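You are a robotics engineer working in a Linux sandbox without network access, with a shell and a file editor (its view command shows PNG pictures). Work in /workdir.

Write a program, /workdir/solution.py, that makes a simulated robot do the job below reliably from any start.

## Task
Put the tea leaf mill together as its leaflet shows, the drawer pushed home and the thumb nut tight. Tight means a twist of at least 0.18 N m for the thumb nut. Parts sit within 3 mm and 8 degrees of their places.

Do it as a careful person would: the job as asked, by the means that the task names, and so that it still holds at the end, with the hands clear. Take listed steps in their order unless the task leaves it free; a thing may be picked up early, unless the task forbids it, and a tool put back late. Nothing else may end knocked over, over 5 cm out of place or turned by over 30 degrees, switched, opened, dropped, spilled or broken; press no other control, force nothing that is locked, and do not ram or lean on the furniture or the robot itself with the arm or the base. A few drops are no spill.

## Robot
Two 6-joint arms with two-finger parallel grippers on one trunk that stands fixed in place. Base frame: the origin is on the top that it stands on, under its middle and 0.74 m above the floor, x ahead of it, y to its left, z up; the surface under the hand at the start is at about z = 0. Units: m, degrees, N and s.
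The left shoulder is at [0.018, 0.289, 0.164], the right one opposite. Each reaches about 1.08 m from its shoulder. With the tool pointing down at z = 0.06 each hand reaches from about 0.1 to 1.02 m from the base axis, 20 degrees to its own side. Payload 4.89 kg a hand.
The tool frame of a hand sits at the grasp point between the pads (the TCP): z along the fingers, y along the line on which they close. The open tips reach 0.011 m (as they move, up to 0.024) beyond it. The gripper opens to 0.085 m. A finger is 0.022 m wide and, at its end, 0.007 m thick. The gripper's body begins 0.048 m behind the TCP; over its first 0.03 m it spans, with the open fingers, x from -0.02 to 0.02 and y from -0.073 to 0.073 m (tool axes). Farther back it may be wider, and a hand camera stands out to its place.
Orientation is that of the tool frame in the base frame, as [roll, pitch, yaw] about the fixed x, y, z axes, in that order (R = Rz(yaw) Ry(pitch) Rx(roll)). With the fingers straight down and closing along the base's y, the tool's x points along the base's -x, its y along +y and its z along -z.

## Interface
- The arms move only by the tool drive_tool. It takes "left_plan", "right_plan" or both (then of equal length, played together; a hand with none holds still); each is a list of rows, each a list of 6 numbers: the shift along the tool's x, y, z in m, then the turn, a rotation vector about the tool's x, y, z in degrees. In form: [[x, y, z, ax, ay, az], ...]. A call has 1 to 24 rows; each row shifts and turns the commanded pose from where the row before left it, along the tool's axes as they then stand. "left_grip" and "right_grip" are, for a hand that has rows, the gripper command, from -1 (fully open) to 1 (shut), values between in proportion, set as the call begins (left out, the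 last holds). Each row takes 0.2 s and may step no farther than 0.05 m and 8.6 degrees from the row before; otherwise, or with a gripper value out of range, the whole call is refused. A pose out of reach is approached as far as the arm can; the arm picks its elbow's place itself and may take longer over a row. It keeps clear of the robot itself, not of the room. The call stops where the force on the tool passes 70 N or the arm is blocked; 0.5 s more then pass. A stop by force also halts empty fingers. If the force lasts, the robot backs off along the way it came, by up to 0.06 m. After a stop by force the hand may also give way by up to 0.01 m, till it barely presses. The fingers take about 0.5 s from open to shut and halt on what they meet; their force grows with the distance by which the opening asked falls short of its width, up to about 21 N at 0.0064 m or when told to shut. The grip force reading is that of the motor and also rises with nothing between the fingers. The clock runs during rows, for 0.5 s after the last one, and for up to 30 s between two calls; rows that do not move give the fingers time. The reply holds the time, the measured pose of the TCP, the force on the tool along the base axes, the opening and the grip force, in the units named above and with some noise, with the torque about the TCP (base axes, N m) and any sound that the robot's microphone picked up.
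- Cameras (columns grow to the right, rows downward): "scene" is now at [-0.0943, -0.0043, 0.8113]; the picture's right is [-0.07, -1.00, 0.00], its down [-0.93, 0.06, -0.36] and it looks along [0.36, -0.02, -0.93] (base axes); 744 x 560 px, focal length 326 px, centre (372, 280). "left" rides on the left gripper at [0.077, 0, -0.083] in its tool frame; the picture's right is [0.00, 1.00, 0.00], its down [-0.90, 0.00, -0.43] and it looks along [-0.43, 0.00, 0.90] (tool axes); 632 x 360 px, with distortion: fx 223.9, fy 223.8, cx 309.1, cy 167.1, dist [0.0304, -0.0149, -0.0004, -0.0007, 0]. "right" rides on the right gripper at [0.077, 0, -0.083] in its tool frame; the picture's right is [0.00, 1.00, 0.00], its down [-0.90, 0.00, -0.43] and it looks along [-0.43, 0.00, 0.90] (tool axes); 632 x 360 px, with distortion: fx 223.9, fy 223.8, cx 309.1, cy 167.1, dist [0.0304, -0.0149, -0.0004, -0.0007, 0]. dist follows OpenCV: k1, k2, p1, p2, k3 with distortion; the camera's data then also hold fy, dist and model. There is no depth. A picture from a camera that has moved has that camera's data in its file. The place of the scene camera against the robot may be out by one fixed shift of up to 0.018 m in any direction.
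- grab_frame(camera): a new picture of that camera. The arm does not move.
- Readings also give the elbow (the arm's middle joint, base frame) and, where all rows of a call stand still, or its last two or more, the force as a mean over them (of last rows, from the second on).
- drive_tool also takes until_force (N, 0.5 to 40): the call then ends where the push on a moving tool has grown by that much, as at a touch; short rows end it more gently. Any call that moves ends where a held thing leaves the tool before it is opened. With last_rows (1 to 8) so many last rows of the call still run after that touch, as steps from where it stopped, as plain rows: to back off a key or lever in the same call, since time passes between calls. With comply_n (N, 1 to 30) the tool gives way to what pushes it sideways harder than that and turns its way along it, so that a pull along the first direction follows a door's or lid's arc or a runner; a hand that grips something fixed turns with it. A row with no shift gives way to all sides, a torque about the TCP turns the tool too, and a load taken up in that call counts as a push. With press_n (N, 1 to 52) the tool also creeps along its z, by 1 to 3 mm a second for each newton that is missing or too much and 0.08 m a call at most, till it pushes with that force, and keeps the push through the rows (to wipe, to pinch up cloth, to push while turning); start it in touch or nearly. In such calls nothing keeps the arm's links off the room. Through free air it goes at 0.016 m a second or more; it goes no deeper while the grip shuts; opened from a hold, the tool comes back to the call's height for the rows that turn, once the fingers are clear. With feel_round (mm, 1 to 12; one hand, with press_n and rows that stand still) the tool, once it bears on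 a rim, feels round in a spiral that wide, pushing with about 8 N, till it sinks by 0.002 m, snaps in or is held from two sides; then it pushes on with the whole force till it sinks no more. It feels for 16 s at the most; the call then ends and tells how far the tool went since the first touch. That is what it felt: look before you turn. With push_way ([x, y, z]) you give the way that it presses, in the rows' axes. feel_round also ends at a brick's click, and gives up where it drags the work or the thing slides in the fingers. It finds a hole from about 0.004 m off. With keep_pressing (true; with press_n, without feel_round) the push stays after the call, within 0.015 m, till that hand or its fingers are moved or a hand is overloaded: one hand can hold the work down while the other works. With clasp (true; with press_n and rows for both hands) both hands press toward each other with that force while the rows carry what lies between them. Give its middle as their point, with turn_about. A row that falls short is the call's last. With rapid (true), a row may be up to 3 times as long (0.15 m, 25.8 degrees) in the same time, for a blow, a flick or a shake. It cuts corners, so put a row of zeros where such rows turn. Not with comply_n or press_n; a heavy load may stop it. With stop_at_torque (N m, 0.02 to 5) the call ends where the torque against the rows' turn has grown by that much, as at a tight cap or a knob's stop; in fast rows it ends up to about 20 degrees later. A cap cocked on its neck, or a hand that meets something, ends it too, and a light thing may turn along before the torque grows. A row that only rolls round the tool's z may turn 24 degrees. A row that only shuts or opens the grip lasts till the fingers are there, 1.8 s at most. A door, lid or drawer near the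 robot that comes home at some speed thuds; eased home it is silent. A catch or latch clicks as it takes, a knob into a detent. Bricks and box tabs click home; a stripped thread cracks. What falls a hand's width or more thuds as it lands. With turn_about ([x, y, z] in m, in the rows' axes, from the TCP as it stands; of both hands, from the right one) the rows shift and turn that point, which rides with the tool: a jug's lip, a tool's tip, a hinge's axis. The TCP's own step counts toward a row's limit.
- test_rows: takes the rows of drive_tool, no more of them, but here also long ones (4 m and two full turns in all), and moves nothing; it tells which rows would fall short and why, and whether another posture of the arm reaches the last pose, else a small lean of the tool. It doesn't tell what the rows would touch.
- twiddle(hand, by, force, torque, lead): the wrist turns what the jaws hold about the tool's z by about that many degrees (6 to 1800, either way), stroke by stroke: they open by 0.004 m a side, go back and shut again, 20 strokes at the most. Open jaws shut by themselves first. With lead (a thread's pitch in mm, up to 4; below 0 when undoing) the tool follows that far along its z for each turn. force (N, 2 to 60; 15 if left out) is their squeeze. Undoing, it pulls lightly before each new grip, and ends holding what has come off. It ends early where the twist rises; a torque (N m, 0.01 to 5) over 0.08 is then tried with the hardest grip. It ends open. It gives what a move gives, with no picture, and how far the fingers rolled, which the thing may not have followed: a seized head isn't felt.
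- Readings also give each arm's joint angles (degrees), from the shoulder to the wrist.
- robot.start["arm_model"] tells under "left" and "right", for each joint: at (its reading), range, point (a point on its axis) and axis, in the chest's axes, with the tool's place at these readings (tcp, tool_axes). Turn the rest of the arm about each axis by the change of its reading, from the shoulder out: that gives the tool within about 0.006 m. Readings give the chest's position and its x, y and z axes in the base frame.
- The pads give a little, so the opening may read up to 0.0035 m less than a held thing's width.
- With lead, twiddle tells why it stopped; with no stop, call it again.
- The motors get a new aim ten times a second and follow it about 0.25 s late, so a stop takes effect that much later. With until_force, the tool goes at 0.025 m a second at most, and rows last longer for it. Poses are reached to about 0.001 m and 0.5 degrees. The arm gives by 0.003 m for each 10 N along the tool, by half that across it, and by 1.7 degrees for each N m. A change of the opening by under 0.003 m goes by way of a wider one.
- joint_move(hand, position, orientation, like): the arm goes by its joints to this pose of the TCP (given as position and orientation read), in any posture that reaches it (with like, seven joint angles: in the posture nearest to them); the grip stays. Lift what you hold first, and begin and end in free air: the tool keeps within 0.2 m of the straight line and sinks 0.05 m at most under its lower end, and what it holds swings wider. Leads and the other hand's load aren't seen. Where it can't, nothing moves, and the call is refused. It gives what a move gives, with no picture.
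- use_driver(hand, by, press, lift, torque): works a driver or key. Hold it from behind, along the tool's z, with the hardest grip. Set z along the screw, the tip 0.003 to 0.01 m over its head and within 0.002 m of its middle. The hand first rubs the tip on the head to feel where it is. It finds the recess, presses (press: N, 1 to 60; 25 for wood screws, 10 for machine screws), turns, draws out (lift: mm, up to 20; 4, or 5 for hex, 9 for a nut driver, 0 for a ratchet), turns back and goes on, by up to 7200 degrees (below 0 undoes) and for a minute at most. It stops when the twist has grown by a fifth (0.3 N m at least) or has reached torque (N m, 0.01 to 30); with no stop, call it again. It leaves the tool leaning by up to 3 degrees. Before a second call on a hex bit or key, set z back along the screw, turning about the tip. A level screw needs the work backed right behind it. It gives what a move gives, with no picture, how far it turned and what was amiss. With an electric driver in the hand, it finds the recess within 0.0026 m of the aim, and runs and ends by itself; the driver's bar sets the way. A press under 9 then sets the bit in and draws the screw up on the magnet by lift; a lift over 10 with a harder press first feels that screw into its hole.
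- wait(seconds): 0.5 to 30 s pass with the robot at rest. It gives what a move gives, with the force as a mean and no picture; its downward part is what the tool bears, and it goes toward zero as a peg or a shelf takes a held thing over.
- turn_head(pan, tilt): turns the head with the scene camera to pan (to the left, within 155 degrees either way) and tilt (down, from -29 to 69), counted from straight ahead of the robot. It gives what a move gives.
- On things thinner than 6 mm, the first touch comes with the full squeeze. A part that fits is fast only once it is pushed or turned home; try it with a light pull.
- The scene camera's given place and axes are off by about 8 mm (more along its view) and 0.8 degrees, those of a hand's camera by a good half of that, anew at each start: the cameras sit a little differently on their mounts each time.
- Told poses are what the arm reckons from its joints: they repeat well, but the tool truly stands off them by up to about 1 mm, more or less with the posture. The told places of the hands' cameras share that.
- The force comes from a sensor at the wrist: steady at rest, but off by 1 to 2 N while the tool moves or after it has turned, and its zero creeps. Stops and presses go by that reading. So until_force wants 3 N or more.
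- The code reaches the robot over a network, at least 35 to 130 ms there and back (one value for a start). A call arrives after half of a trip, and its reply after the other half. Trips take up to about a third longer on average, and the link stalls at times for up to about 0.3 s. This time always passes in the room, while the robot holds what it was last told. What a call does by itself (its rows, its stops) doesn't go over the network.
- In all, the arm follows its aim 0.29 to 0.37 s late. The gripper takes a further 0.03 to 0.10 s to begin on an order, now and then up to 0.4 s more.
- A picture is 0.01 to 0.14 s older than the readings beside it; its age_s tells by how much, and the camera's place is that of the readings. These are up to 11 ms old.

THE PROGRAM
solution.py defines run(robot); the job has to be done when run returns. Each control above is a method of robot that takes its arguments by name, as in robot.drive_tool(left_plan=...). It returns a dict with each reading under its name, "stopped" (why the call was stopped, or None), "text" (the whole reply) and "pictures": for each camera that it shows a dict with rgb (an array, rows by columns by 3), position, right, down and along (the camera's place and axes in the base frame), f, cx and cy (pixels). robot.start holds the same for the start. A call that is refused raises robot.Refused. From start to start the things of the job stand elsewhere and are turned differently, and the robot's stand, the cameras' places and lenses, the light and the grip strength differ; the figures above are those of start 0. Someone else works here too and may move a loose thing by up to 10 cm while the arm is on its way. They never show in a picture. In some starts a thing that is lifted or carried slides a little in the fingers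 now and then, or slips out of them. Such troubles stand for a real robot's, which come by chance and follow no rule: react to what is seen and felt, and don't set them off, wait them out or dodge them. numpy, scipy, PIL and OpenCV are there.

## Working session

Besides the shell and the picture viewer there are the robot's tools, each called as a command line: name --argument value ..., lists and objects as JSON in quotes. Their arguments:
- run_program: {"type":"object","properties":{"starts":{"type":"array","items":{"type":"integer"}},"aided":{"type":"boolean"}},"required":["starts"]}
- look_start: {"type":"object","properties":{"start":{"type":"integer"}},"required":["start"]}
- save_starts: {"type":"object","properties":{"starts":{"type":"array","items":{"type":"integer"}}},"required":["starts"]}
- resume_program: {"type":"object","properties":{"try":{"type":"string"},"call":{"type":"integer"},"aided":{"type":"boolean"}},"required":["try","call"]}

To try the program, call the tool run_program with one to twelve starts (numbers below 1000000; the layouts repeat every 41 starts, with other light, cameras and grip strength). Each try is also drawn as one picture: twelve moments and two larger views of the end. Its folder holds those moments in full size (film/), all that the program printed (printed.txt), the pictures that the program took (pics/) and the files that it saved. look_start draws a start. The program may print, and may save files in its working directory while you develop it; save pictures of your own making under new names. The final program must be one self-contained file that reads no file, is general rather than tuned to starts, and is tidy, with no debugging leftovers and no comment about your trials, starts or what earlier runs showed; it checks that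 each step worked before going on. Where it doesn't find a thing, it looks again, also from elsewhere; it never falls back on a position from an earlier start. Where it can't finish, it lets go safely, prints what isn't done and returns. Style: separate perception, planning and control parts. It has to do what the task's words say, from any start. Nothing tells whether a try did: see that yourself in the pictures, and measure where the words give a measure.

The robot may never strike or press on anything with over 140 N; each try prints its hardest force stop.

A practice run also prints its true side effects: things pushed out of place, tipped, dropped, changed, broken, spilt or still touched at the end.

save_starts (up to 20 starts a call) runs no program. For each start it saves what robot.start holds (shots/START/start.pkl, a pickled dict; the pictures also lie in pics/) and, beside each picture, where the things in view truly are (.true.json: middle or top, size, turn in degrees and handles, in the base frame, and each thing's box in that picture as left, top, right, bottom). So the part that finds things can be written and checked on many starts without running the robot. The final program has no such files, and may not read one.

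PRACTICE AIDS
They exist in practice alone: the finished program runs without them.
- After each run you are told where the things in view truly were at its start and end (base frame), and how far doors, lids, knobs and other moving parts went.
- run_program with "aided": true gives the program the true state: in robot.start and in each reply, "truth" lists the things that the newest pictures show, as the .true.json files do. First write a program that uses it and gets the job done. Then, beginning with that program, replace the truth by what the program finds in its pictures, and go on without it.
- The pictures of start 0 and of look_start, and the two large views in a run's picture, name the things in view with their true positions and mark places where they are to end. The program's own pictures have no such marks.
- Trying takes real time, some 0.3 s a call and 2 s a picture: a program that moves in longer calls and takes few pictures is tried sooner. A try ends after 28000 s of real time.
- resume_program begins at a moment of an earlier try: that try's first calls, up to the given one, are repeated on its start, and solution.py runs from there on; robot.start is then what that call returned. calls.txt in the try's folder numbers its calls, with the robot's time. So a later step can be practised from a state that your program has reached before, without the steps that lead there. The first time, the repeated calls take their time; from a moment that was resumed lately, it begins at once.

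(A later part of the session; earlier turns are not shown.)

```bash
cd /workdir; cat src/d_planning.py | tail -n +341
```

```text
    return np.r_[goal.p - tool_frame([0, 0, 0, yaw, tilt])(load.in_tool.p), yaw, tilt]


def at_depth(state, mill, y):
    """The state shifted along the drawer's way, till the TCP has this y in the mill's frame."""
    return shifted(state, mill.R[:, 1] * (y - mill.local(state[:3])[1]))


def drawer_states(load, mill, yaw=None, play=0.001):
    """The held drawer before its slot, this far over the slot's floor, and then as far in as the fingers allow."""
    out = placing_state(load, mill * Frame((0, -0.105, DRAWER.seat[2] + play)), yaw)
    return out, at_depth(out, mill, -0.08)


def pushing_states(mill, yaw, tilt):
    """Shut fingers behind the knob of the half open drawer, and then on the knob with the drawer home."""
    across, _, pointing = tool_frame([0, 0, 0, yaw, tilt]).R.T
    corner = tip_reach(0) * pointing + 0.011 * across * np.sign(across @ mill.R[:, 1])
    return [np.r_[mill((0, y, 0.029)) - corner, yaw, tilt] for y in (KNOB_HOME - 0.053, KNOB_HOME)]


def stirring(start, goal):
    """States that drag the mill along in small circles: while it slides, a light twist is enough to turn it."""
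    turn = goal[3] - start[3]
    way = np.linspace(start, goal, 8 * max(int(np.ceil(abs(turn) / 8)), 2) + 1)
    way[1:-1, :3] += STIR * heading(np.copysign(45, turn) * np.arange(1, len(way) - 1))
    return way[1:]


def carried(state, before, after):
    """The state that keeps to a thing as it goes from one place to another."""
    return np.r_[after(before.local(state[:3])), state[3] + wrap(after.yaw - before.yaw), state[4]]


def backed_off(state, distance):
    return shifted(state, -distance * tool_axes(state)[:, 2])


def raised(state, height):
    return np.r_[state[:2], max(state[2], height), state[3:]]


def from_above(way, height=PERCH):
    """The way, led in to from a perch straight over its first state."""
    return [*np.linspace(raised(way[0], height), way[0], 4)[:-1], *way]


def gape(hold):
    """The opening with which the fingers go round a hold."""
    return min(hold.width + 0.024, FULL_OPENING)


def slack_grip(hold):
    """The opening with which they let go of it."""
    return min(hold.width + 0.016, FULL_OPENING)


@dataclass
class Choice:
    """A way for one hand (states, the first of them reached through free air), and a rest for the other."""

    side: str
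    way: np.ndarray
    rest: np.ndarray
    score: float


@dataclass
class Grasp:
    """How a part is to be taken up, and how it will then sit in the hand."""

    choice: Choice
    load: Load


class Planner:
    """Chooses among ways for the hands."""

    ENOUGH = 0.015  # a gap beyond this is no better
    ELBOW_ROOM = 0.035  # round a thing on the table

    def __init__(self, world, arms):
        self.world = world
        self.arms = arms  # by side: they tell their present state and opening
        self.linkages = {side: arm.linkage for side, arm in arms.items()}

    def imagining(self, thing, place):
        """A planner for the world with a thing elsewhere."""
        world = replace(self.world, places=Places(self.world.places), last_seen=dict(self.world.last_seen))
        world.put(thing, place)
        return Planner(world, self.arms)

    def space(self, side, opening, load=None, rest=None):
        other = OTHER[side]
        rest = self.arms[other].state if rest is None else rest
        return Space(self.world, self.linkages[side], opening, load, arm_capsules(self.linkages[other], rest))

    def rests(self, side):
        """States in which an idle arm may wait, swung to all sides."""
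        linkage = self.linkages[side]
        options = []
        for swing in linkage.side * np.array([0, 15, 30, 45, 65, 90, 125, -30, -60]):
            foot = linkage.base * (1, 1, 0) + linkage.tool_offset * heading(swing - 90 * linkage.side)
            options.append([[*(foot + reach * heading(swing) + z * UP), swing, 0] for reach, z in
                            ((0.62, 0.45), (0.48, 0.5), (0.34, 0.45), (0.34, 0.62), (0.26, 0.7))])
        options = np.array(options)
        clear = Space(self.world, linkage, FULL_OPENING).gaps(options.reshape(-1, 5)).reshape(len(options), -1) >= 0
        clear &= (options[..., 0] > -0.25) & (options[..., 0] < 0.72) & (options[..., 1] > -0.8)
        return np.array([states[fine.argmax()] for states, fine in zip(options, clear) if fine.any()])

    def home(self, side, other_states):
        """The first of a hand's rests that leaves room for the other arm in all of these states."""
        rests = self.rests(side)
        gaps = np.min([self.space(side, FULL_OPENING, None, state).gaps(rests) for state in other_states], axis=0)
        return first(rest for rest, gap in zip(rests, gaps) if gap >= 0.01)

    def moves(self, choice):
        """The legs (side, corners) that bring the idle hand to its rest and the other to the chosen way, or None."""
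        side, other = choice.side, OTHER[choice.side]
        go, rest = (side, choice.way[0]), (other, choice.rest)
        passing = between(self.arms[other].state, choice.rest, 0.08, 20)
        homes = [(side, self.home(side, states)) for states in ([choice.rest], passing)]
        homes += [(side, state) for state in self.rests(side)[3:6]]
        for plan in ([rest, go], *([home, rest, go] for home in homes if home[1] is not None)):
            states, legs = {hand: arm.state for hand, arm in self.arms.items()}, []
            for hand, goal in plan:
                if np.abs((goal - states[hand]) * (300, 300, 300, 1, 1)).max() > 1.5 or goal is go[1]:
                    space = self.space(hand, self.arms[hand].opening, self.world.loads.get(hand), states[OTHER[hand]])
                    legs.append((hand, space.route(states[hand], goal)))
                    states[hand] = goal
                    if not legs[-1][1]:
                        break
            else:
                return legs
        return None

    def choose(self, side, ways, opening, load=None, close=True, touching=(), costs=0.0):
        """The clearest of the ways, less its cost, or None where none is clear."""
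        linkage, other = self.linkages[side], OTHER[side]
        ways = np.array(ways, float)
        for way in ways:
            way[:, 3] += linkage.unwound(way[0])[3] - way[0, 3]
        costs = costs + 1e-5 * np.abs(ways[:, 0, 3] - self.arms[side].state[3])

        def gaps(space):
            return space.gaps(ways.reshape(-1, 5), close, touching).reshape(len(ways), -1).min(axis=1)

        alone = gaps(Space(self.world, linkage, opening, load))
        ways, alone, costs = ways[alone >= 0], alone[alone >= 0], costs[alone >= 0]
        hope = np.max(np.minimum(alone, self.ENOUGH) - costs, initial=-np.inf)
        best, tries, idle = None, 4, self.arms[other].state
        rests = [idle] * bool(idle[2] > 0.4 or other in self.world.loads) + list(self.rests(other))
        for count, rest in enumerate(rests if len(ways) else ()):
            bother = 0.005 + 0.0005 * count if count else 0.0
            bar = best.score if best else -np.inf
            if hope - bother <= bar or not tries:
                break
            space = self.space(side, opening, load, rest)
            together = gaps(space)
            scores = np.where(together >= 0, np.minimum(alone, np.minimum(together + 0.008, self.ENOUGH)) - costs, -np.inf)
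            if scores.max() - bother > bar:
                way, home = ways[scores.argmax()], self.home(side, [rest])
                if home is not None and space.route(home, way[0]):
                    best = Choice(side, way, rest, scores.max() - bother)
                else:
                    tries -= 1
        return best

    def viewing(self, side, target, bearing, slant, distance, close=False):
        """A way to where the camera looks at the target, as near to this bearing and slant as may be."""
        changes = list(itertools.product(np.arange(-180, 180, 20), (0, 12), (0, 0.06, 0.14), (0, 180)))
        states = [viewing_state(target, bearing + turn + about, (slant - steeper) * (-1 if about else 1), distance + back)
                  for turn, steeper, back, about in changes]
        ways = [from_above([state]) if close else [state] for state in states]
        costs = np.abs(changes) @ (4e-4, 6e-4, 0.1, 1e-5)
        return self.choose(side, ways, self.arms[side].opening, self.world.loads.get(side), close, costs=costs)

    def approach(self, side, options):
        """The grasp for the clearest of these pairs of a state and a load, or None."""
        ways = [from_above([backed_off(grip, back) for back in (0.07, 0.045, 0.02, 0)], height)
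                for height in (PERCH, 0.14) for grip, _ in options]
        load = options[0][1]
        choice = self.choose(side, ways, gape(load.hold), touching=(load.part,), costs=np.repeat((0, 0.01), len(options)))
        return choice and Grasp(choice, min(options, key=lambda option: abs(wrap(option[0][3] - choice.way[-1][3])))[1])

    def grasps(self, side, part, for_fitting):
        """Clear grasps of a part where it stands, the best liked first."""
        place = self.world.places[part]
        for hold in part.holds if for_fitting else part.spare_holds:
            for tilt, yaws in itertools.product(hold.tilts, [[place.yaw + yaw] for yaw in hold.yaws] or [ALL_YAWS]):
                grips = [holding_state(hold, place, yaw, tilt) for yaw in yaws]
                yield self.approach(side, [(grip, Load(part, hold, tool_frame(grip).inverse() * place, for_fitting))
                                           for grip in grips])

    def pinches(self, side, form, to_turn):
        """Clear grasps of a fallen part: from the side that is to come up, or else only to fetch it as it lies."""
        place = self.world.places[form]
        places = [Frame.upright(*place.p, yaw) for yaw in ALL_YAWS] if form.round else [place]
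        for pinch in form.part.pinches:
            jaw = form.inner.R[:, pinch.axis]
            if not to_turn and abs(jaw[2]) < 0.4:
                ways = itertools.product([0], ANY_TILT, azimuth(jaw) + np.array([90, -90]))
            elif pinch.axis == form.axis:
                top = azimuth(np.sign(form.angle) * np.cross(jaw, UP))
                ways = [(turn, tilt, top + 180 * (tilt > 0)) for turn in ((90, 75) if abs(form.angle) < 135 else (100, 90))
                        for high in (35, 43, 27) for tilt in (high - turn, high) if high - turn > -70]
            else:
                continue
            for turn, tilt, yaw in ways:
                yield self.approach(side, [pinching(form, lies, pinch, turn, lies.yaw + yaw, tilt) for lies in places])

    def fitting(self, side, load):
        """The way that brings a held part to its seat."""
        part, seat = load.part, self.world.seat(load.part)
        if part is DRAWER:
            out, inside = drawer_states(load, self.world.places[MILL])
            ways = [from_above([out, inside, *pushing_states(self.world.places[MILL], *out[3:])])]
        elif part is NUT:
            middle = self.linkages[side].swing(placing_state(load, seat, 0))
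            ways = [from_above([placing_state(load, seat, middle + roll) for roll in np.linspace(STROKE, -STROKE, 11)])]
        else:
            states = [placing_state(load, seat, yaw) for yaw in (ALL_YAWS if part.round else [None])]
            ways = [from_above([state], state[2] + SPINDLE_TIP + 0.03 - part.seat[2]) for state in states]
        return self.choose(side, ways, slack_grip(load.hold), load, touching=(MILL, part, *self.world.fitted))

    def pushing(self):
        """A way that pushes the drawer home."""
        mill = self.world.places[MILL]
        ways = [from_above(pushing_states(mill, mill.yaw + yaw, tilt)) for yaw, tilt in ((90, 0), (-90, -32), (-90, -42))]
        return first(self.choose(side, ways, 0.0, touching=(MILL, *self.world.fitted)) for side in SIDES)

    def direct(self, form):
        """A grasp from which a standing part can be fitted, or a fallen one turned; None if there is none."""
        if form is form.part:
            return first(grasp for side in SIDES for grasp in self.grasps(side, form, True)
                         if grasp and self.fitting(side, grasp.load))
        return first(grasp for side in SIDES for grasp in self.pinches(side, form, True)
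                     if grasp and any(self.setting_down(side, grasp.load, spot) for spot in self.free_spots(grasp.load.form)))

    def at_seat(self, part):
        """A grasp of the part in its seat; None if there is no room at the mill to fit it, wherever it comes from."""
        loads = [Load(part, hold, tool_frame(holding_state(hold, Frame(), yaw, tilt)).inverse())
                 for hold in part.holds for tilt in hold.tilts for yaw in hold.yaws or (0,)]
        return first(Grasp(choice, load) for side in SIDES for load in loads for choice in [self.fitting(side, load)] if choice)

    def free_spots(self, form):
        """Places on the table with room round them, those near the part and the middle first."""
        spots = np.array(list(itertools.product(np.arange(0.16, 0.5, 0.035), np.arange(-0.35, 0.36, 0.035), [0.01])))
        room = [thing_distance(thing, place.local(spots)) for thing, place in self.world.places.items()
                if thing.part is not form.part]
        room += [np.linalg.norm((spots - linkage.base)[:, :2], axis=1) - 0.22 for linkage in self.linkages.values()]
        spots = spots[np.min(room, axis=0) > form.radius + self.ELBOW_ROOM] * (1, 1, 0)
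        last = self.world.last_seen[form.part]
        far = np.linalg.norm(spots - last.p, axis=1) + 0.7 * np.linalg.norm(spots - (0.3, 0, 0), axis=1)
        return [Frame.upright(*point, last.yaw + turn) * Frame(-form.middle * (1, 1, 0))
                for point in spots[np.argsort(far)][:25]
                for turn in ((0,) if form.round else (0, 45, -45, 90, -90, 135, -135, 180))]

    def setting_down(self, side, load, spot):
        ways = [from_above([placing_state(load, spot, yaw)]) for yaw in (ALL_YAWS if load.form.round else [None])]
        return self.choose(side, ways, slack_grip(load.hold), load, touching=(load.part,))

    def handy(self, form, spot):
        """Whether the work could go on with the part at this spot, with room to spare."""
        grasp = self.imagining(form.settled, spot).direct(form.settled)
        return grasp is not None and grasp.choice.score > 0.004

    def parking(self, side, load):
        """A way to set a held part down, if possible where it is handy."""
        options = ((spot, self.setting_down(side, load, spot)) for spot in self.free_spots(load.form))
        anywhere = None
        for spot, choice in options:
            if choice and self.handy(load.form, spot):
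                return choice
            anywhere = anywhere or choice
        return anywhere

    def relay(self, form):
        """A grasp that takes a part from an awkward place to a handy one, or None."""
        options = self.grasps if form is form.part else self.pinches
        grasps = [grasp for side in SIDES for grasp in itertools.islice(filter(None, options(side, form, False)), 3)]
        grasps.sort(key=lambda grasp: (grasp.choice.side != SIDES[0]) * 0.01 - min(grasp.choice.score, 0.008))
        for spot in self.free_spots(form) if grasps else ():
            grasp = first(grasp for grasp in grasps if self.setting_down(grasp.choice.side, grasp.load, spot))
            if grasp and self.handy(form, spot):
                return grasp
        return None

    def clearing(self, thing):
        """A grasp that takes a part away from beside a thing that is hemmed in, or None."""
        places = self.world.places
        gaps = {other: thing_distance(thing, places[thing].local(place(other.shape.vertices))).min()
                for other, place in places.items() if other.part in {*STEPS} - {thing.part, *self.world.tumbled}}
        return first(self.relay(other) for other in sorted(gaps, key=gaps.get) if gaps[other] < self.ELBOW_ROOM)

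    def mill_move(self, parts):
        """The way that turns the mill by its square shank, and shifts it if need be, till these parts can be fitted."""
        mill, hold = self.world.places[MILL], MILL.holds[0]
        shifts = [np.zeros(3), *(heading(np.arange(0, 360, 45)) * 0.035)]
        moves = sorted(itertools.product((0, 25, -25, 50, -50, 80, -80, 110, -110, 145, -145, 180, -180), shifts),
                       key=lambda move: abs(move[0]) + 2000 * np.linalg.norm(move[1]))
        for turn, shift in moves[1:]:
            steps = np.linspace(0, 1, 3 + abs(turn) // 12)
            places = [Frame.upright(*(mill.p + shift * k), mill.yaw + turn * k) for k in steps]
            there = self.imagining(MILL, places[-1])
            if not self._mill_passes(places) or not all(map(there.at_seat, parts)):
                continue
            ways = []
            for yaw in hold.yaws:
                grips = [holding_state(hold, place, mill.yaw + yaw + turn * k, 0) for place, k in zip(places, steps)]
                ways.append([raised(grips[0], PERCH), *grips, raised(grips[-1], PERCH)])
            choice = first(self.choose(side, ways, gape(hold), touching=(MILL, *self.world.fitted)) for side in SIDES)
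            if choice:
                return choice
        return None

    def _mill_passes(self, places):
        corners = np.array(square(0.066, 0.012))
        outline = np.concatenate([np.linspace(a, b, 12) for a, b in zip(corners, np.roll(corners, 1, axis=0))])
        points = np.array([place(outline) for place in places])
        gaps = [thing_distance(thing, place.local(points)) for thing, place in self.world.places.items()
                if thing is not MILL]
        feet = [(linkage.base * (1, 1, 0), linkage.base, 0.075) for linkage in self.linkages.values()]
        gaps = np.min([*gaps, capsule_distances(points, MAST + feet).min(axis=2)], axis=(0, 2))
        return gaps.min() >= min(STIR + 0.008, gaps[0] - 0.001)
```

```bash
cd /workdir; cat src/e_control.py
```

```text
# =============================================================================
# Control
# =============================================================================


class Link:
    """Calls the robot and keeps its newest readings."""

    def __init__(self, robot):
        self.robot, self.readings = robot, robot.start

    def call(self, control, **arguments):
        self.readings = getattr(self.robot, control)(**arguments)
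        return self.readings


class Arm:
    """Moves one hand along straight ways, by touch where asked."""

    MAX_ROWS = 24
    LAST_STEP = 0.002  # a short last row ends a move calmly and exactly
    STILL = [0.0] * 6

    def __init__(self, link, side, linkage):
        self.link, self.side, self.linkage = link, side, linkage

    def reading(self, name):
        return self.link.readings[f"{self.side}_{name}"]

    @property
    def opening(self):
        return self.reading("opening")

    @property
    def frame(self):
        return Frame(self.reading("position"),
                     Rotation.from_euler("xyz", self.reading("orientation"), degrees=True).as_matrix())

    @property
    def state(self):
        frame = self.frame
        yaw = azimuth(frame.R[:, 1]) - 90
        tilt = np.degrees(np.arctan2(frame.R[:, 2] @ heading(yaw), -frame.R[2, 2]))
        return self.linkage.unwound([*frame.p, yaw, tilt])

    def drive(self, rows, **options):
        """Returns why it was stopped or fell short, or None."""
        if "grip" in options:
            options[f"{self.side}_grip"] = options.pop("grip")
        reply = self.link.call("drive_tool", **{f"{self.side}_plan": rows}, **options)
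        return reply["stopped"] or ("the arm fell short" if "out of reach" in reply["text"] else None)

    def go(self, goals, step, **options):
        """Goes through the states in straight lines. Returns why it did not get there, or None."""
        way = np.array([self.state, *goals], float)
        states = np.vstack([way[0], *(between(a, b, step, turn=8.0)[1:] for a, b in zip(way, way[1:]))])
        last = states[max(len(states) - 2, 0)] - way[-1]
        length = max(np.linalg.norm(last[:3]), np.linalg.norm(last[3:]) / 400)
        if length > 1.5 * self.LAST_STEP:
            states = np.insert(states, -1, way[-1] + last * self.LAST_STEP / length, axis=0)
        for start in range(1, len(states), self.MAX_ROWS):
            frames = [self.frame, *map(tool_frame, states[start:start + self.MAX_ROWS])]
            steps = [a.inverse() * b for a, b in zip(frames, frames[1:])]
            rows = [[*map(float, s.p), *map(float, Rotation.from_matrix(s.R).as_rotvec(degrees=True))] for s in steps]
            if not options and "fall short" in self.link.robot.test_rows(**{f"{self.side}_plan": rows})["text"]:
                return "the arm would fall short"
            stopped = self.drive(rows, **options)
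            if stopped:
                return stopped
        return None

    def move(self, *goals, step=0.025):
        """Goes through the states in free air."""
        stopped = self.go(goals, step)
        expect(not stopped, stopped)

    def feel(self, *goals, force=5.0, **options):
        """Goes slowly through the states till it meets something; tells whether it did."""
        return bool(self.go(goals, 0.005, until_force=force, **options))

    def roll(self, yaw, lead=0.0, **options):
        """Turns the tool about its own axis to this yaw, as on a thread of this lead. Returns why it was stopped, or None."""
        turn = float(self.state[3] - yaw)
        count = int(abs(turn) // 20) + 1
        return self.drive([[0.0, 0.0, lead * turn / 360, 0.0, 0.0, 0.0], *[[0.0] * 5 + [turn / count]] * count], **options)

    def feel_round(self):
        """Feels round for the way down, with a light push."""
        self.drive([self.STILL] * 2, press_n=8, feel_round=3, push_way=[*map(float, -self.frame.R[2])])

    def grips(self, hold):
        """Whether the shut fingers stand as far apart as they should."""
        return abs(self.opening + 0.0005 - hold.width) < 0.0032

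    def holds(self, hold):
        """Whether there is still something between them."""
        return self.opening > 0.3 * hold.width

    def open(self, opening=FULL_OPENING):
        command = float(np.interp(opening, [0.0, 0.0177, 0.0297, 0.0423, 0.0552, 0.0683, 0.085],
                                  [1.0, 0.6, 0.3, 0.0, -0.3, -0.6, -1.0]))
        self.drive([self.STILL] * 2, grip=command)

    def shut(self):
        self.drive([self.STILL] * 3, grip=1.0)


class Hands:
    """Brings the two hands about the room, each out of the other's way."""

    def __init__(self, link, world):
        model, chest = link.readings["arm_model"], np.array(link.readings["chest position"])
        self.world = world
        self.arms = {side: Arm(link, side, Linkage(model[side], chest)) for side in SIDES}
        self.planner = Planner(world, self.arms)

    def space(self, side):
        return self.planner.space(side, self.arms[side].opening, self.world.loads.get(side))

    def follow(self, side, corners):
        arm = self.arms[side]
        for corner in corners:
            self.world.trails[arm.linkage].append(arm.state)
            arm.move(corner, step=0.025 if side in self.world.loads else 0.04)

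    def travel(self, side, goal):
        """Goes to the state by a clear way; tells whether there was one."""
        corners = self.space(side).route(self.arms[side].state, self.arms[side].linkage.unwound(goal))
        self.follow(side, corners or ())
        return bool(corners)

    def reach(self, choice):
        """Clears the other arm away and goes to the first state of the chosen way. Returns the arm."""
        for side, corners in expect(self.planner.moves(choice), "there is no clear way"):
            self.follow(side, corners)
        return self.arms[choice.side]

    def withdraw(self, side):
        arm = self.arms[side]
        for corner in self.space(side).way_out(arm.state):
            if np.linalg.norm((corner - arm.state)[:3]) > 0.01:
                arm.feel(corner, force=12)

    def check_way(self, side, states, touching):
        """That a way, from where the hand is, is still clear."""
        way = [self.arms[side].state, *states]
        states = np.vstack([between(a, b) for a, b in zip(way, way[1:])])
        expect(self.space(side).gaps(states, True, touching).min() > -0.003, "something is in the way")


class Eyes:
    """Takes pictures with the hands' cameras and keeps the world up to date with them."""

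    def __init__(self, link, hands, world):
        self.link, self.hands, self.world = link, hands, world
        self.cameras = {side: arm.frame.inverse() * camera_frame(link.readings["pictures"][side])
                        for side, arm in hands.arms.items()}
        self.mounts = dict.fromkeys(SIDES)  # how each camera truly sits against that, once it is known

    def view(self, side):
        arm, other = self.hands.arms[side], self.hands.arms[OTHER[side]]
        capsules = [*MAST, *arm_capsules(arm.linkage, arm.state)[:6], *arm_capsules(other.linkage, other.state)]
        picture = self.link.robot.grab_frame(camera=side)["pictures"][side]
        return View(picture, arm.frame, arm.opening, self.cameras[side], capsules, self.mounts[side])

    def look(self, side):
        """Takes in a new view and returns it, with the things that it shows."""
        view, load = self.view(side), self.world.loads.get(side)
        return view, take_in(self.world, view, [follow_load(view, load, bodies_of(self.world))] if load else [])

    def see(self, side, thing, within=0.012, may_hide=False):
        """Looks for a thing that should be in view, and insists that it is still much where it was."""
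        before = self.world.places[thing]
        _, shown = self.look(side)
        if thing.part not in shown and not may_hide:
            self.world.forget(thing.part)
        change = before.inverse() * self.world.places[thing]
        expect(np.linalg.norm(change.p[:2]) < within and (thing.round or abs(change.yaw) < 6), f"the {thing.name} has moved")

    def look_from(self, target, bearing, slant, distance, sides=None, close=False):
        """Like look, from a state as near to this as may be; if possible with the hand that is at work."""
        arms = self.hands.arms
        sides = sides or sorted(SIDES, key=lambda side: (not self.mounts[side], arms[side].state[2] > 0.4))
        choice = first(self.hands.planner.viewing(side, target, bearing, slant, distance, close) for side in sides)
        if choice is None:
            return None, {}
        arm = self.hands.reach(choice)
        if close:
            self.look(choice.side)
            self.hands.check_way(choice.side, choice.way[-1:], [])
            expect(not arm.feel(choice.way[-1]), "the hand met something")
        sight = self.look(choice.side)
        if close:
            arm.move(choice.way[0])
        return sight

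    def survey(self):
        """Finds the table, the wall, the leaflet and the things of the job from high above."""
        world, arms = self.world, self.hands.arms
        extent = max(max(a[1], b[1]) + radius for a, b, radius in arm_capsules(arms["left"].linkage, arms["left"].state))
        world.wall = max(world.wall, extent + 0.015)
        for arm in arms.values():
            arm.move(raised(arm.state, 0.44), step=0.04)
        views = []
        for (x, tilt), side in itertools.product(((0.38, 20), (0.335, -20)), reversed(SIDES)):
            if self.hands.travel(side, [x, 0.25 * arms[side].linkage.side, 0.49, 0, tilt]):
                views.append(self.view(side))
        bounds = np.array([view.table_bounds() for view in expect(views, "no lookout can be reached")])
        world.table = np.array([bounds[:, 0].min(axis=0), bounds[:, 1].max(axis=0)])
        world.wall = max(world.wall, np.median(bounds[:, 1, 1]) + 0.005)
        world.put(LEAFLET, expect(find_leaflet(views), "the leaflet is not to be seen"))
        for view in reversed(views):  # those that face the parts first
            take_in(world, view)

    def seek(self, part):
        """Looks for a part from all sides of where it was last seen, and then all over the table."""
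        last = self.world.last_seen.get(part)
        lookouts = [(last.p, bearing, 20, 0.36) for bearing in (0, 120, -120)] if last else []
        lookouts += [(np.array([x, y, 0]), azimuth(np.array([x - 0.25, y])), 15, 0.42)
                     for x in (0.3, 0.08, 0.6) for y in (0, -0.35, 0.35)]
        turn = self.world.sidestep
        if not any(part in self.look_from(spot, bearing + turn, *rest)[1] for spot, bearing, *rest in lookouts):
            self.world.tumbled.add(part)
            raise Setback(f"the {part.name} is not to be found")

    def inspect(self, form):
        """Looks closely from three sides at a part that may have fallen over, to tell how it lies."""
        world, part = self.world, form.part
        spot = world.places[form](form.middle)
        side = "left" if spot[1] > 0.3 else "right"
        if not self.mounts[side]:
            self.calibrate(side)
        bearing = azimuth(spot - self.hands.arms[side].linkage.base) + world.sidestep
        views = [self.look_from(spot, bearing + turn, 45, 0.2, [side], close=True)[0] for turn in (0, 80, -80)]
        world.forget(part)
        form, place = expect(attitude(world, part, [*filter(None, views)]), f"it is not plain how the {part.name} lies")
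        world.put(form, place)
        if np.linalg.norm(place(form.middle) - spot) < 0.05:  # else the views were aimed beside it
            world.tumbled.discard(part)

    def seating(self, part):
        """How far a part stands out of its seat (infinite if it is not there); in doubt, by most of three views."""
        world, outs = self.world, []
        for turn in (90, 135, 45, 180, 0):
            view, shown = self.look_from(world.seat(part)(part.middle), world.places[MILL].yaw + turn, 35, 0.24)
            outs += [seat_check(view, world, part)] if MILL in shown else []
            if outs and (np.median(outs) < part.leeway or len(outs) == 3):
                return np.median(outs)
        world.forget(MILL)
        raise Setback("the mill is not to be seen")

    def calibrate(self, side):
        """Finds how a camera truly sits, from views of the mill across its four corners."""
        mill, views = self.world.places[MILL], []
        bearing = mill.yaw % 90 - 45
        for turn, slant, distance in ((0, 0, 0.27), (90, 50, 0.3), (0, -25, 0.28), (-90, 50, 0.3)):
            view, shown = self.look_from(mill((0, 0, 0.08)), bearing + turn, slant, distance, [side])
            if MILL in shown:
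                expect(np.linalg.norm(shown[MILL].place.p - mill.p) < 0.035, "the mill has moved")
                views.append(view)
        self.mounts[side] = expect(len(views) >= 3 and calibrate(self.world, views), "the views of the mill do not agree")
        return views

    def find_front(self, views=()):
        """Looks at the mill's sides till it is plain which of them has the slot."""
        world = self.world
        signs = [slot_signs(view, world.places[MILL]) for view in views]
        for turn in (90, 45, 225, 135, 315, 0, 180, 270):
            if front_of(signs) is not None:
                break
            mill = world.places[MILL]
            view, shown = self.look_from(mill((0, 0, 0.06)), mill.yaw + turn, 48, 0.32)
            signs += [slot_signs(view, world.places[MILL])] if MILL in shown else []
        expect(front_of(signs) is not None, "the drawer's slot is not to be seen")
        world.put(MILL, world.places[MILL] * Frame.upright(0, 0, 0, 90 * front_of(signs)))
        world.front_known = True
```

```bash
cd /workdir; cat src/c_perception.py | head -300
```

```text
# =============================================================================
# Perception
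# =============================================================================


# How each material differs from the table: hue and its spread (degrees), usual saturation, range of brightness (logs).
MATERIALS = {
    "paper": (-12, 30, 0.10, -0.9, 1.0),
    "ceramic": (-22, 25, 0.11, -0.5, 1.0),
    "steel": (-45, 30, 0.13, -0.9, 1.5),
    "iron": (-55, 30, 0.12, -2.2, -0.2),
    "walnut": (10, 30, 0.40, -1.8, 0.1),
    "beech": (45, 14, 0.42, -1.3, 0.4),
    "copper": (38, 20, 0.60, -2.3, 0.3),
    "brass": (63, 14, 0.55, -1.2, 1.0),
}
GLARING = ("steel", "brass")  # these may shine white


def ramp(values, zero, one):
    return np.clip((values - zero) / (one - zero), 0, 1)


def finger_hulls(opening):
    """Convex point sets that cover what a hand's camera sees of its own gripper, in the tool frame."""
    half, tip = opening / 2, tip_reach(opening)
    hulls = [list(itertools.product((-0.032, 0.032), (-0.04, 0.04), (-0.052, -0.1)))]
    for s, (depth, outline) in itertools.product((-1, 1), (
            (0.0115, [(half + y, tip - z) for y in (0, 0.008) for z in (0, 0.038)]),
            (0.014, [(half + y, tip - z) for y, z in ((0.004, 0.018), (0.012, 0.018), (0, 0.04),
                                                      (-0.004, 0.056), (0.022, 0.05))]),
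            (0.02, [(half, tip - 0.045), (half + 0.022, tip - 0.046), (0.05 + 0.27 * opening, -0.075),
                    (0.012, -0.06), (0.02, -0.09)]))):
        hulls.append([(x, s * y, z) for x in (-depth, depth) for y, z in outline])
    return hulls


def camera_frame(picture):
    axes = np.column_stack([picture["right"], picture["down"], picture["along"]])
    return Frame(picture["position"], Rotation.from_matrix(axes).as_matrix())


class View:
    """A picture of a hand's camera, freed of distortion.

    It is given the hand's frame and opening, the camera's told place on it, and the capsules of the other links.
    """

    def __init__(self, picture, hand, opening, camera, capsules, offset=None):
        self.focal = np.array([picture["f"], picture.get("fy", picture["f"])], float)
        self.centre = np.array([picture["cx"], picture["cy"]], float)
        self.size = np.array(picture["rgb"].shape[1::-1])
        lens = np.array([[self.focal[0], 0, self.centre[0]], [0, self.focal[1], self.centre[1]], [0, 0, 1]])
        maps = cv2.initUndistortRectifyMap(lens, np.array(picture.get("dist", np.zeros(5)), float), None, lens,
                                           tuple(self.size), cv2.CV_32FC1)
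        self.rgb = cv2.remap(np.float32(picture["rgb"]), *maps, cv2.INTER_CUBIC,
                             borderMode=cv2.BORDER_REPLICATE).clip(0, 255)
        self.framed = (np.dstack(maps) > 1).all(axis=2) & (np.dstack(maps) < self.size - 2).all(axis=2)
        self.hand, self.opening, self.told, self.capsules = hand, opening, hand * camera, capsules
        self.aim(offset)

    def aim(self, offset):
        """Sets how the camera truly sits against its told place (None: not known yet), and what the robot hides."""
        self.frame = self.told * (offset or Frame())
        self.calibrated = offset is not None
        fingers = np.zeros(self.size[::-1], np.uint8)
        for hull in finger_hulls(self.opening):
            self.cover(fingers, self.hand(hull))
        spare = 5 if offset else 31
        blocked = cv2.dilate(fingers, np.ones((spare, spare), np.uint8)) > 0
        balls = np.vstack([np.c_[np.linspace(a, b, n), np.full(n, radius + 0.004)] for a, b, radius in self.capsules
                           for n in [2 + int(2 * np.linalg.norm(b - a) / radius)]])
        centres = balls[:, :3] - self.frame.p
        tangent = np.sqrt(np.maximum(np.sum(centres**2, axis=1) - balls[:, 3]**2, 1e-6))
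        links = (self.rays @ centres.T > tangent).any(axis=2)
        self.open = self.framed & ~blocked & ~self.enlarged(links)

    @property
    def rays(self):
        """The directions of a coarse grid of pixels, in the base frame."""
        grid = np.dstack(np.meshgrid(*(np.arange(1.5, n, 4) for n in self.size)))
        return unit(np.dstack([(grid - self.centre) / self.focal, np.ones(grid.shape[:2])])) @ self.frame.R.T

    def enlarged(self, coarse):
        return cv2.resize(np.float32(coarse), tuple(self.size)) > 0.25

    def pixels(self, seen):
        """Of points in the camera's frame."""
        return seen[..., :2] / np.maximum(seen[..., 2:], 0.01) * self.focal + self.centre

    def project(self, points):
        return self.pixels(self.frame.local(points))

    def blur(self, point):
        """How far out it may be in telling where on the table this point is, for the camera's unsteady aim."""
        sight = self.frame.p - point
        return 0.004 * np.linalg.norm(sight) ** 3 / max(sight[2], 0.01) ** 2

    def cover(self, mask, points):
        """Fills the convex outline of the points."""
        cv2.fillConvexPoly(mask, cv2.convexHull(np.int32(self.project(points).round())), 1)

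    def lookup(self, image, pixels):
        """The image's values at these pixels; zero beyond its border."""
        columns, rows = np.moveaxis(np.int32(pixels + 0.5), -1, 0)
        return image[rows.clip(0, self.size[1] - 1), columns.clip(0, self.size[0] - 1)] * (
            (pixels > 0) & (pixels < self.size - 1)).all(axis=-1)

    @cached_property
    def grain(self):
        """The usual step in the root of the colour across a line where there is no edge."""
        smooth = cv2.blur(np.sqrt(self.rgb + 8), (3, 1))
        return float(np.median(np.linalg.norm(smooth[2:] - smooth[:-2], axis=2)[self.open[1:-1]]))

    def on_level(self, z):
        """Where the rays of the coarse grid meet this level; far away for those that do not."""
        rays = self.rays
        return self.frame.p + rays * (self.frame.p[2] - z) / np.maximum(-rays[..., 2:], 1e-3)

    @cached_property
    def colours(self):
        """Hue, saturation and brightness, as they differ from those of the table, which is the greenest large area."""
        red, green, blue = np.moveaxis(np.log(cv2.GaussianBlur(self.rgb, (0, 0), 0.9) + 5), 2, 0)
        logs = np.dstack([red - green, green - blue, (red + green + blue) / 3])
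        ground = self.on_level(0)
        likely = self.open[2::4, 2::4] & (np.abs(ground[..., :2] - (0.33, 0)) < (0.4, 0.5)).all(axis=2)
        spots = logs[2::4, 2::4][likely if likely.sum() > 200 else self.open[2::4, 2::4]]
        spots = spots[spots[:, 2] >= np.percentile(spots[:, 2], 90) - 1.0]
        tries = spots[::len(spots) // 150 + 1]
        alike = np.linalg.norm(tries[:, None, :2] - spots[:, :2], axis=2) < 0.03
        large = alike.sum(axis=1) >= 0.3 * alike.sum(axis=1).max()
        table = np.median(spots[alike[large][tries[large, 0].argmin()]], axis=0)
        for _ in range(3):
            table = np.median(spots[np.linalg.norm(spots[:, :2] - table[:2], axis=1) < 0.03], axis=0)
        logs -= table
        return azimuth(logs), np.hypot(logs[..., 0], logs[..., 1]), logs[..., 2]

    @cached_property
    def evidence(self):
        """By material, for each pixel: 1 where it looks like that, -1 like the table, -0.2 like neither."""
        hue, saturation, brightness = map(np.float32, self.colours)
        glare = np.maximum(ramp(brightness, 0.15, 0.35), ramp(self.rgb.mean(axis=2), 232, 246) * (brightness > 0.1))
        maps = {}
        for material, (own_hue, spread, usual, darkest, lightest) in MATERIALS.items():
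            like = (ramp(np.abs(wrap(hue - own_hue)), 1.3 * spread, 0.6 * spread)
                    * ramp(saturation, 0.15 * usual, 0.45 * usual) * ramp(saturation, 3 * usual, 2 * usual)
                    * ramp(brightness, darkest - 0.25, darkest) * ramp(brightness, lightest + 0.25, lightest))
            if material in GLARING:
                like = np.maximum(like, 0.7 * glare)
            maps[material] = ramp(saturation, 0.025, 0.055) * (0.8 + 1.2 * like) - 1
        return maps

    def table_bounds(self):
        """The least and the greatest x and y of the table that it shows."""
        _, saturation, brightness = self.colours
        table = np.uint8((saturation < 0.035) & (brightness > -0.8) & self.open)
        table = cv2.morphologyEx(table, cv2.MORPH_OPEN, np.ones((9, 9), np.uint8))[2::4, 2::4]
        _, labels, sizes, _ = cv2.connectedComponentsWithStats(table)
        points = self.on_level(0)[labels == 1 + sizes[1:, cv2.CC_STAT_AREA].argmax()]
        return np.percentile(points[:, :2], (0.1, 99.9), axis=0)


def outline(view, body, hiders, spacing=2.5):
    """Points on the visible edges of a body, in its own frame, and the edges' normals in the picture."""
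    shape, seen = body.shape, view.frame.inverse() * body.place
    corners = seen(shape.vertices)
    facing = (np.sum((shape.normals @ seen.R.T) * corners[shape.faces[:, 0]], axis=1) < 0)[shape.edge_faces]
    ends = shape.edge_ends[(facing[:, 0] != facing[:, 1]) | facing.all(axis=1) & shape.creased]
    spans = np.diff(view.pixels(corners[ends]), axis=1)[:, 0]
    lengths = np.minimum(np.linalg.norm(spans, axis=1), 400)
    marks = np.arange(spacing / 2, lengths.sum(), spacing)
    edge = np.searchsorted(np.cumsum(lengths), marks)
    share = ((np.cumsum(lengths)[edge] - marks) / lengths[edge])[:, None]
    points = shape.vertices[ends[edge, 0]] * share + shape.vertices[ends[edge, 1]] * (1 - share)
    normals = unit(spans[edge]) @ [[0, 1], [-1, 0]]
    pixels = view.pixels(seen(points))
    shown = (seen(points)[:, 2] > 0.03) & view.lookup(view.open, pixels + 2 * normals) & view.lookup(
        view.open, pixels - 2 * normals)
    for hider in hiders:
        corners = view.frame.local(hider.place(hider.shape.vertices))
        box = view.pixels(corners)
        near = shown & (pixels >= box.min(axis=0)).all(axis=1) & (pixels <= box.max(axis=0)).all(axis=1)
        if near.any():
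            shown[near] = ~hidden(seen(points[near]), corners[hider.shape.faces])
    return points[shown], normals[shown]


def edges_across(view, pixels, normals, reach):
    """Along each normal, by quarter pixels: how strong an edge is there against the picture's grain, and its offset."""
    offsets = np.arange(-reach - 1.25, reach + 1.3, 0.25)
    line = pixels[:, None] + offsets[:, None] * normals[:, None]
    along = (normals @ [[0, -1], [1, 0]])[:, None]
    profile = sum(cv2.remap(view.rgb, np.float32(line + k * along), None, cv2.INTER_CUBIC) for k in (-1, 0, 1)) / 3
    noise = 2 * np.sqrt(profile.mean(axis=(1, 2)) + 8) * (view.grain + 0.04)
    step = np.linalg.norm(profile[:, 8:] - profile[:, :-8], axis=2) / noise[:, None]
    before, peak, after = step[:, :-2], step[:, 1:-1], step[:, 2:]
    bend = np.minimum(before - 2 * peak + after, -1e-6)
    return peak * ((peak > before) & (peak >= after)), offsets[5:-5] + (0.125 * (before - after) / bend).clip(-0.2, 0.2)


def edges_near(view, pixels, normals, reach):
    """The offset and the strength of the likeliest edge along each normal."""
    strengths, offsets = edges_across(view, pixels, normals, reach)
    best = np.arange(len(pixels)), np.argmax(np.minimum(strengths, 15) * np.exp(-(offsets / reach) ** 2), axis=1)
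    return offsets[best] * (strengths[best] > 0), strengths[best]


@dataclass
class Body:
    """A shape at a place. Its slack gives the likely errors: along its axes in mm, then about them in degrees."""

    shape: Shape
    place: Frame
    slack: tuple = (0, 0, 0, 0, 0, 0)
    support: float = 0.0  # the share of its visible outline that was found on edges
    points: int = 0  # how many points of its outline were visible
    colour: float = 0.0  # the mean evidence of the pixels that it covers
    share: float = 0.0  # how much of it can be seen

    @property
    def quality(self):
        return self.colour * self.support**2 * min(self.share / 0.5, 1) * (self.points >= 15)

    @property
    def merit(self):
        """To choose among ways that one thing may lie: the points of its outline that were found, less the others."""
        return self.points * (2 * self.support - 1)

    @property
    def plain(self):
        """Whether its edges leave no doubt, though its colours may: bright metal mirrors the table."""
        return self.support > 0.72 and self.merit > 50 and self.colour > -0.2


def vote(view, body, others, moves):
    """Of the places that blends of these moves (twists, either way) lead to, that with most of the outline on edges."""
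    points, normals = outline(view, body, [body, *others])
    if len(points) < 10:
        return body.place
    pixels, moves = view.project(body.place(points)), np.array(moves)
    pulls = np.array([np.sum((view.project(body.place(points + move[:3] + np.cross(move[3:], points))) - pixels) * normals, axis=1)
                      for move in moves])
    reach, width = np.ceil(np.abs(pulls).sum(axis=0).max()) + 1, max(3.2, np.abs(pulls).max() / 3)
    edges = ramp(edges_across(view, pixels, normals, reach)[0], 1.5, 4)
    near = np.minimum(cv2.GaussianBlur(edges, (0, 0), width, sigmaY=1e-3) * 2.5 * width, 1)
    blends = np.array(list(itertools.product(np.linspace(-1, 1, 17), repeat=len(moves))))
    votes = near[np.arange(len(points)), np.int32(4 * (blends @ pulls + reach) + 0.5)].sum(axis=1)
    return body.place * Frame.twist(blends[np.argmax(votes * (1 - 0.05 * np.sum(blends**2, axis=1)))] @ moves)


def fit_edges(views, bodies, others=(), reach=0.006, mount_slack=(0,) * 6, view_slack=(0,) * 6):
    """Moves the bodies till their outlines lie on the pictures' edges; the others only hide them.

    The camera's mount, and its place in each view, may give as well. Returns the bodies and the mount's change.
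    """
    slacks = [body.slack for body in bodies] + [mount_slack] + [view_slack] * len(views)
    spread = (np.maximum(slacks, 1e-4) * np.repeat([0.001, np.pi / 180], 3)).ravel()
    change = np.zeros((len(slacks), 6))
    frames, mount = [view.frame for view in views], len(bodies)
    for narrowing in (1, 0.7, 0.45, 0.3, 0.15, 0.05, 0, 0):
        moved = [replace(body, place=body.place * Frame.twist(step), support=0.0, points=0)
                 for body, step in zip(bodies, change)]
        rows, misses, weights = [np.zeros((0, len(spread)))], [np.zeros(0)], [np.zeros(0)]
        for (v, view), (b, body) in itertools.product(enumerate(views, mount + 1), enumerate(moved)):
            view.frame = frames[v - mount - 1] * Frame.twist(change[mount] + change[v])
            points, normals = outline(view, body, [*moved, *others])
            if len(points) < 10:
                continue
            seen = view.frame.local(body.place(points))
            span = np.clip(round(4 * narrowing * reach * view.focal[0] / np.median(seen[:, 2])) / 4, 1.5, 25)
            offsets, strengths = edges_near(view, view.pixels(seen), normals, span)
            pull = normals * view.focal / seen[:, 2:]
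            pull = np.c_[pull, -np.sum(pull * seen[:, :2], axis=1) / seen[:, 2]]
            own = pull @ view.frame.R.T @ body.place.R
            row = np.zeros((len(points), len(slacks), 6))
            row[:, b] = np.c_[own, np.cross(points, own)]
            row[:, mount] = row[:, v] = -np.c_[pull, np.cross(seen, pull)]
            rows.append(row.reshape(len(points), -1) * spread / span)
            misses.append(offsets / span)
            weights.append(np.clip((strengths - 2) / 6, 0, 1))
            body.support += np.sum((strengths > 2.5) & (np.abs(offsets) < 1))
            body.points += len(points)
        rows, misses, weights = np.vstack(rows), np.concatenate(misses), np.concatenate(weights)
        step = np.zeros(len(spread))
        for scale in (1.0, 0.7, 0.5, 0.4, 0.4):
            trust = weights / (1 + ((misses - rows @ step) / scale) ** 2) ** 2
            step = np.linalg.solve(rows.T @ (trust[:, None] * rows) + np.eye(len(step)),
                                   rows.T @ (trust * misses) - change.ravel() / spread)
        change += (step * spread).reshape(-1, 6)
    for view, frame in zip(views, frames):
        view.frame = frame
    return [replace(last, place=body.place * Frame.twist(step), support=last.support / max(last.points, 1))
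            for body, last, step in zip(bodies, moved, change)], Frame.twist(change[mount])


def best_place(score, middle, step, reach, yaws):
    """Searches the table round a point, coarse to fine, for the place and yaw with the highest score."""
    turn = yaws[1] - yaws[0] if len(yaws) > 1 else 0
```

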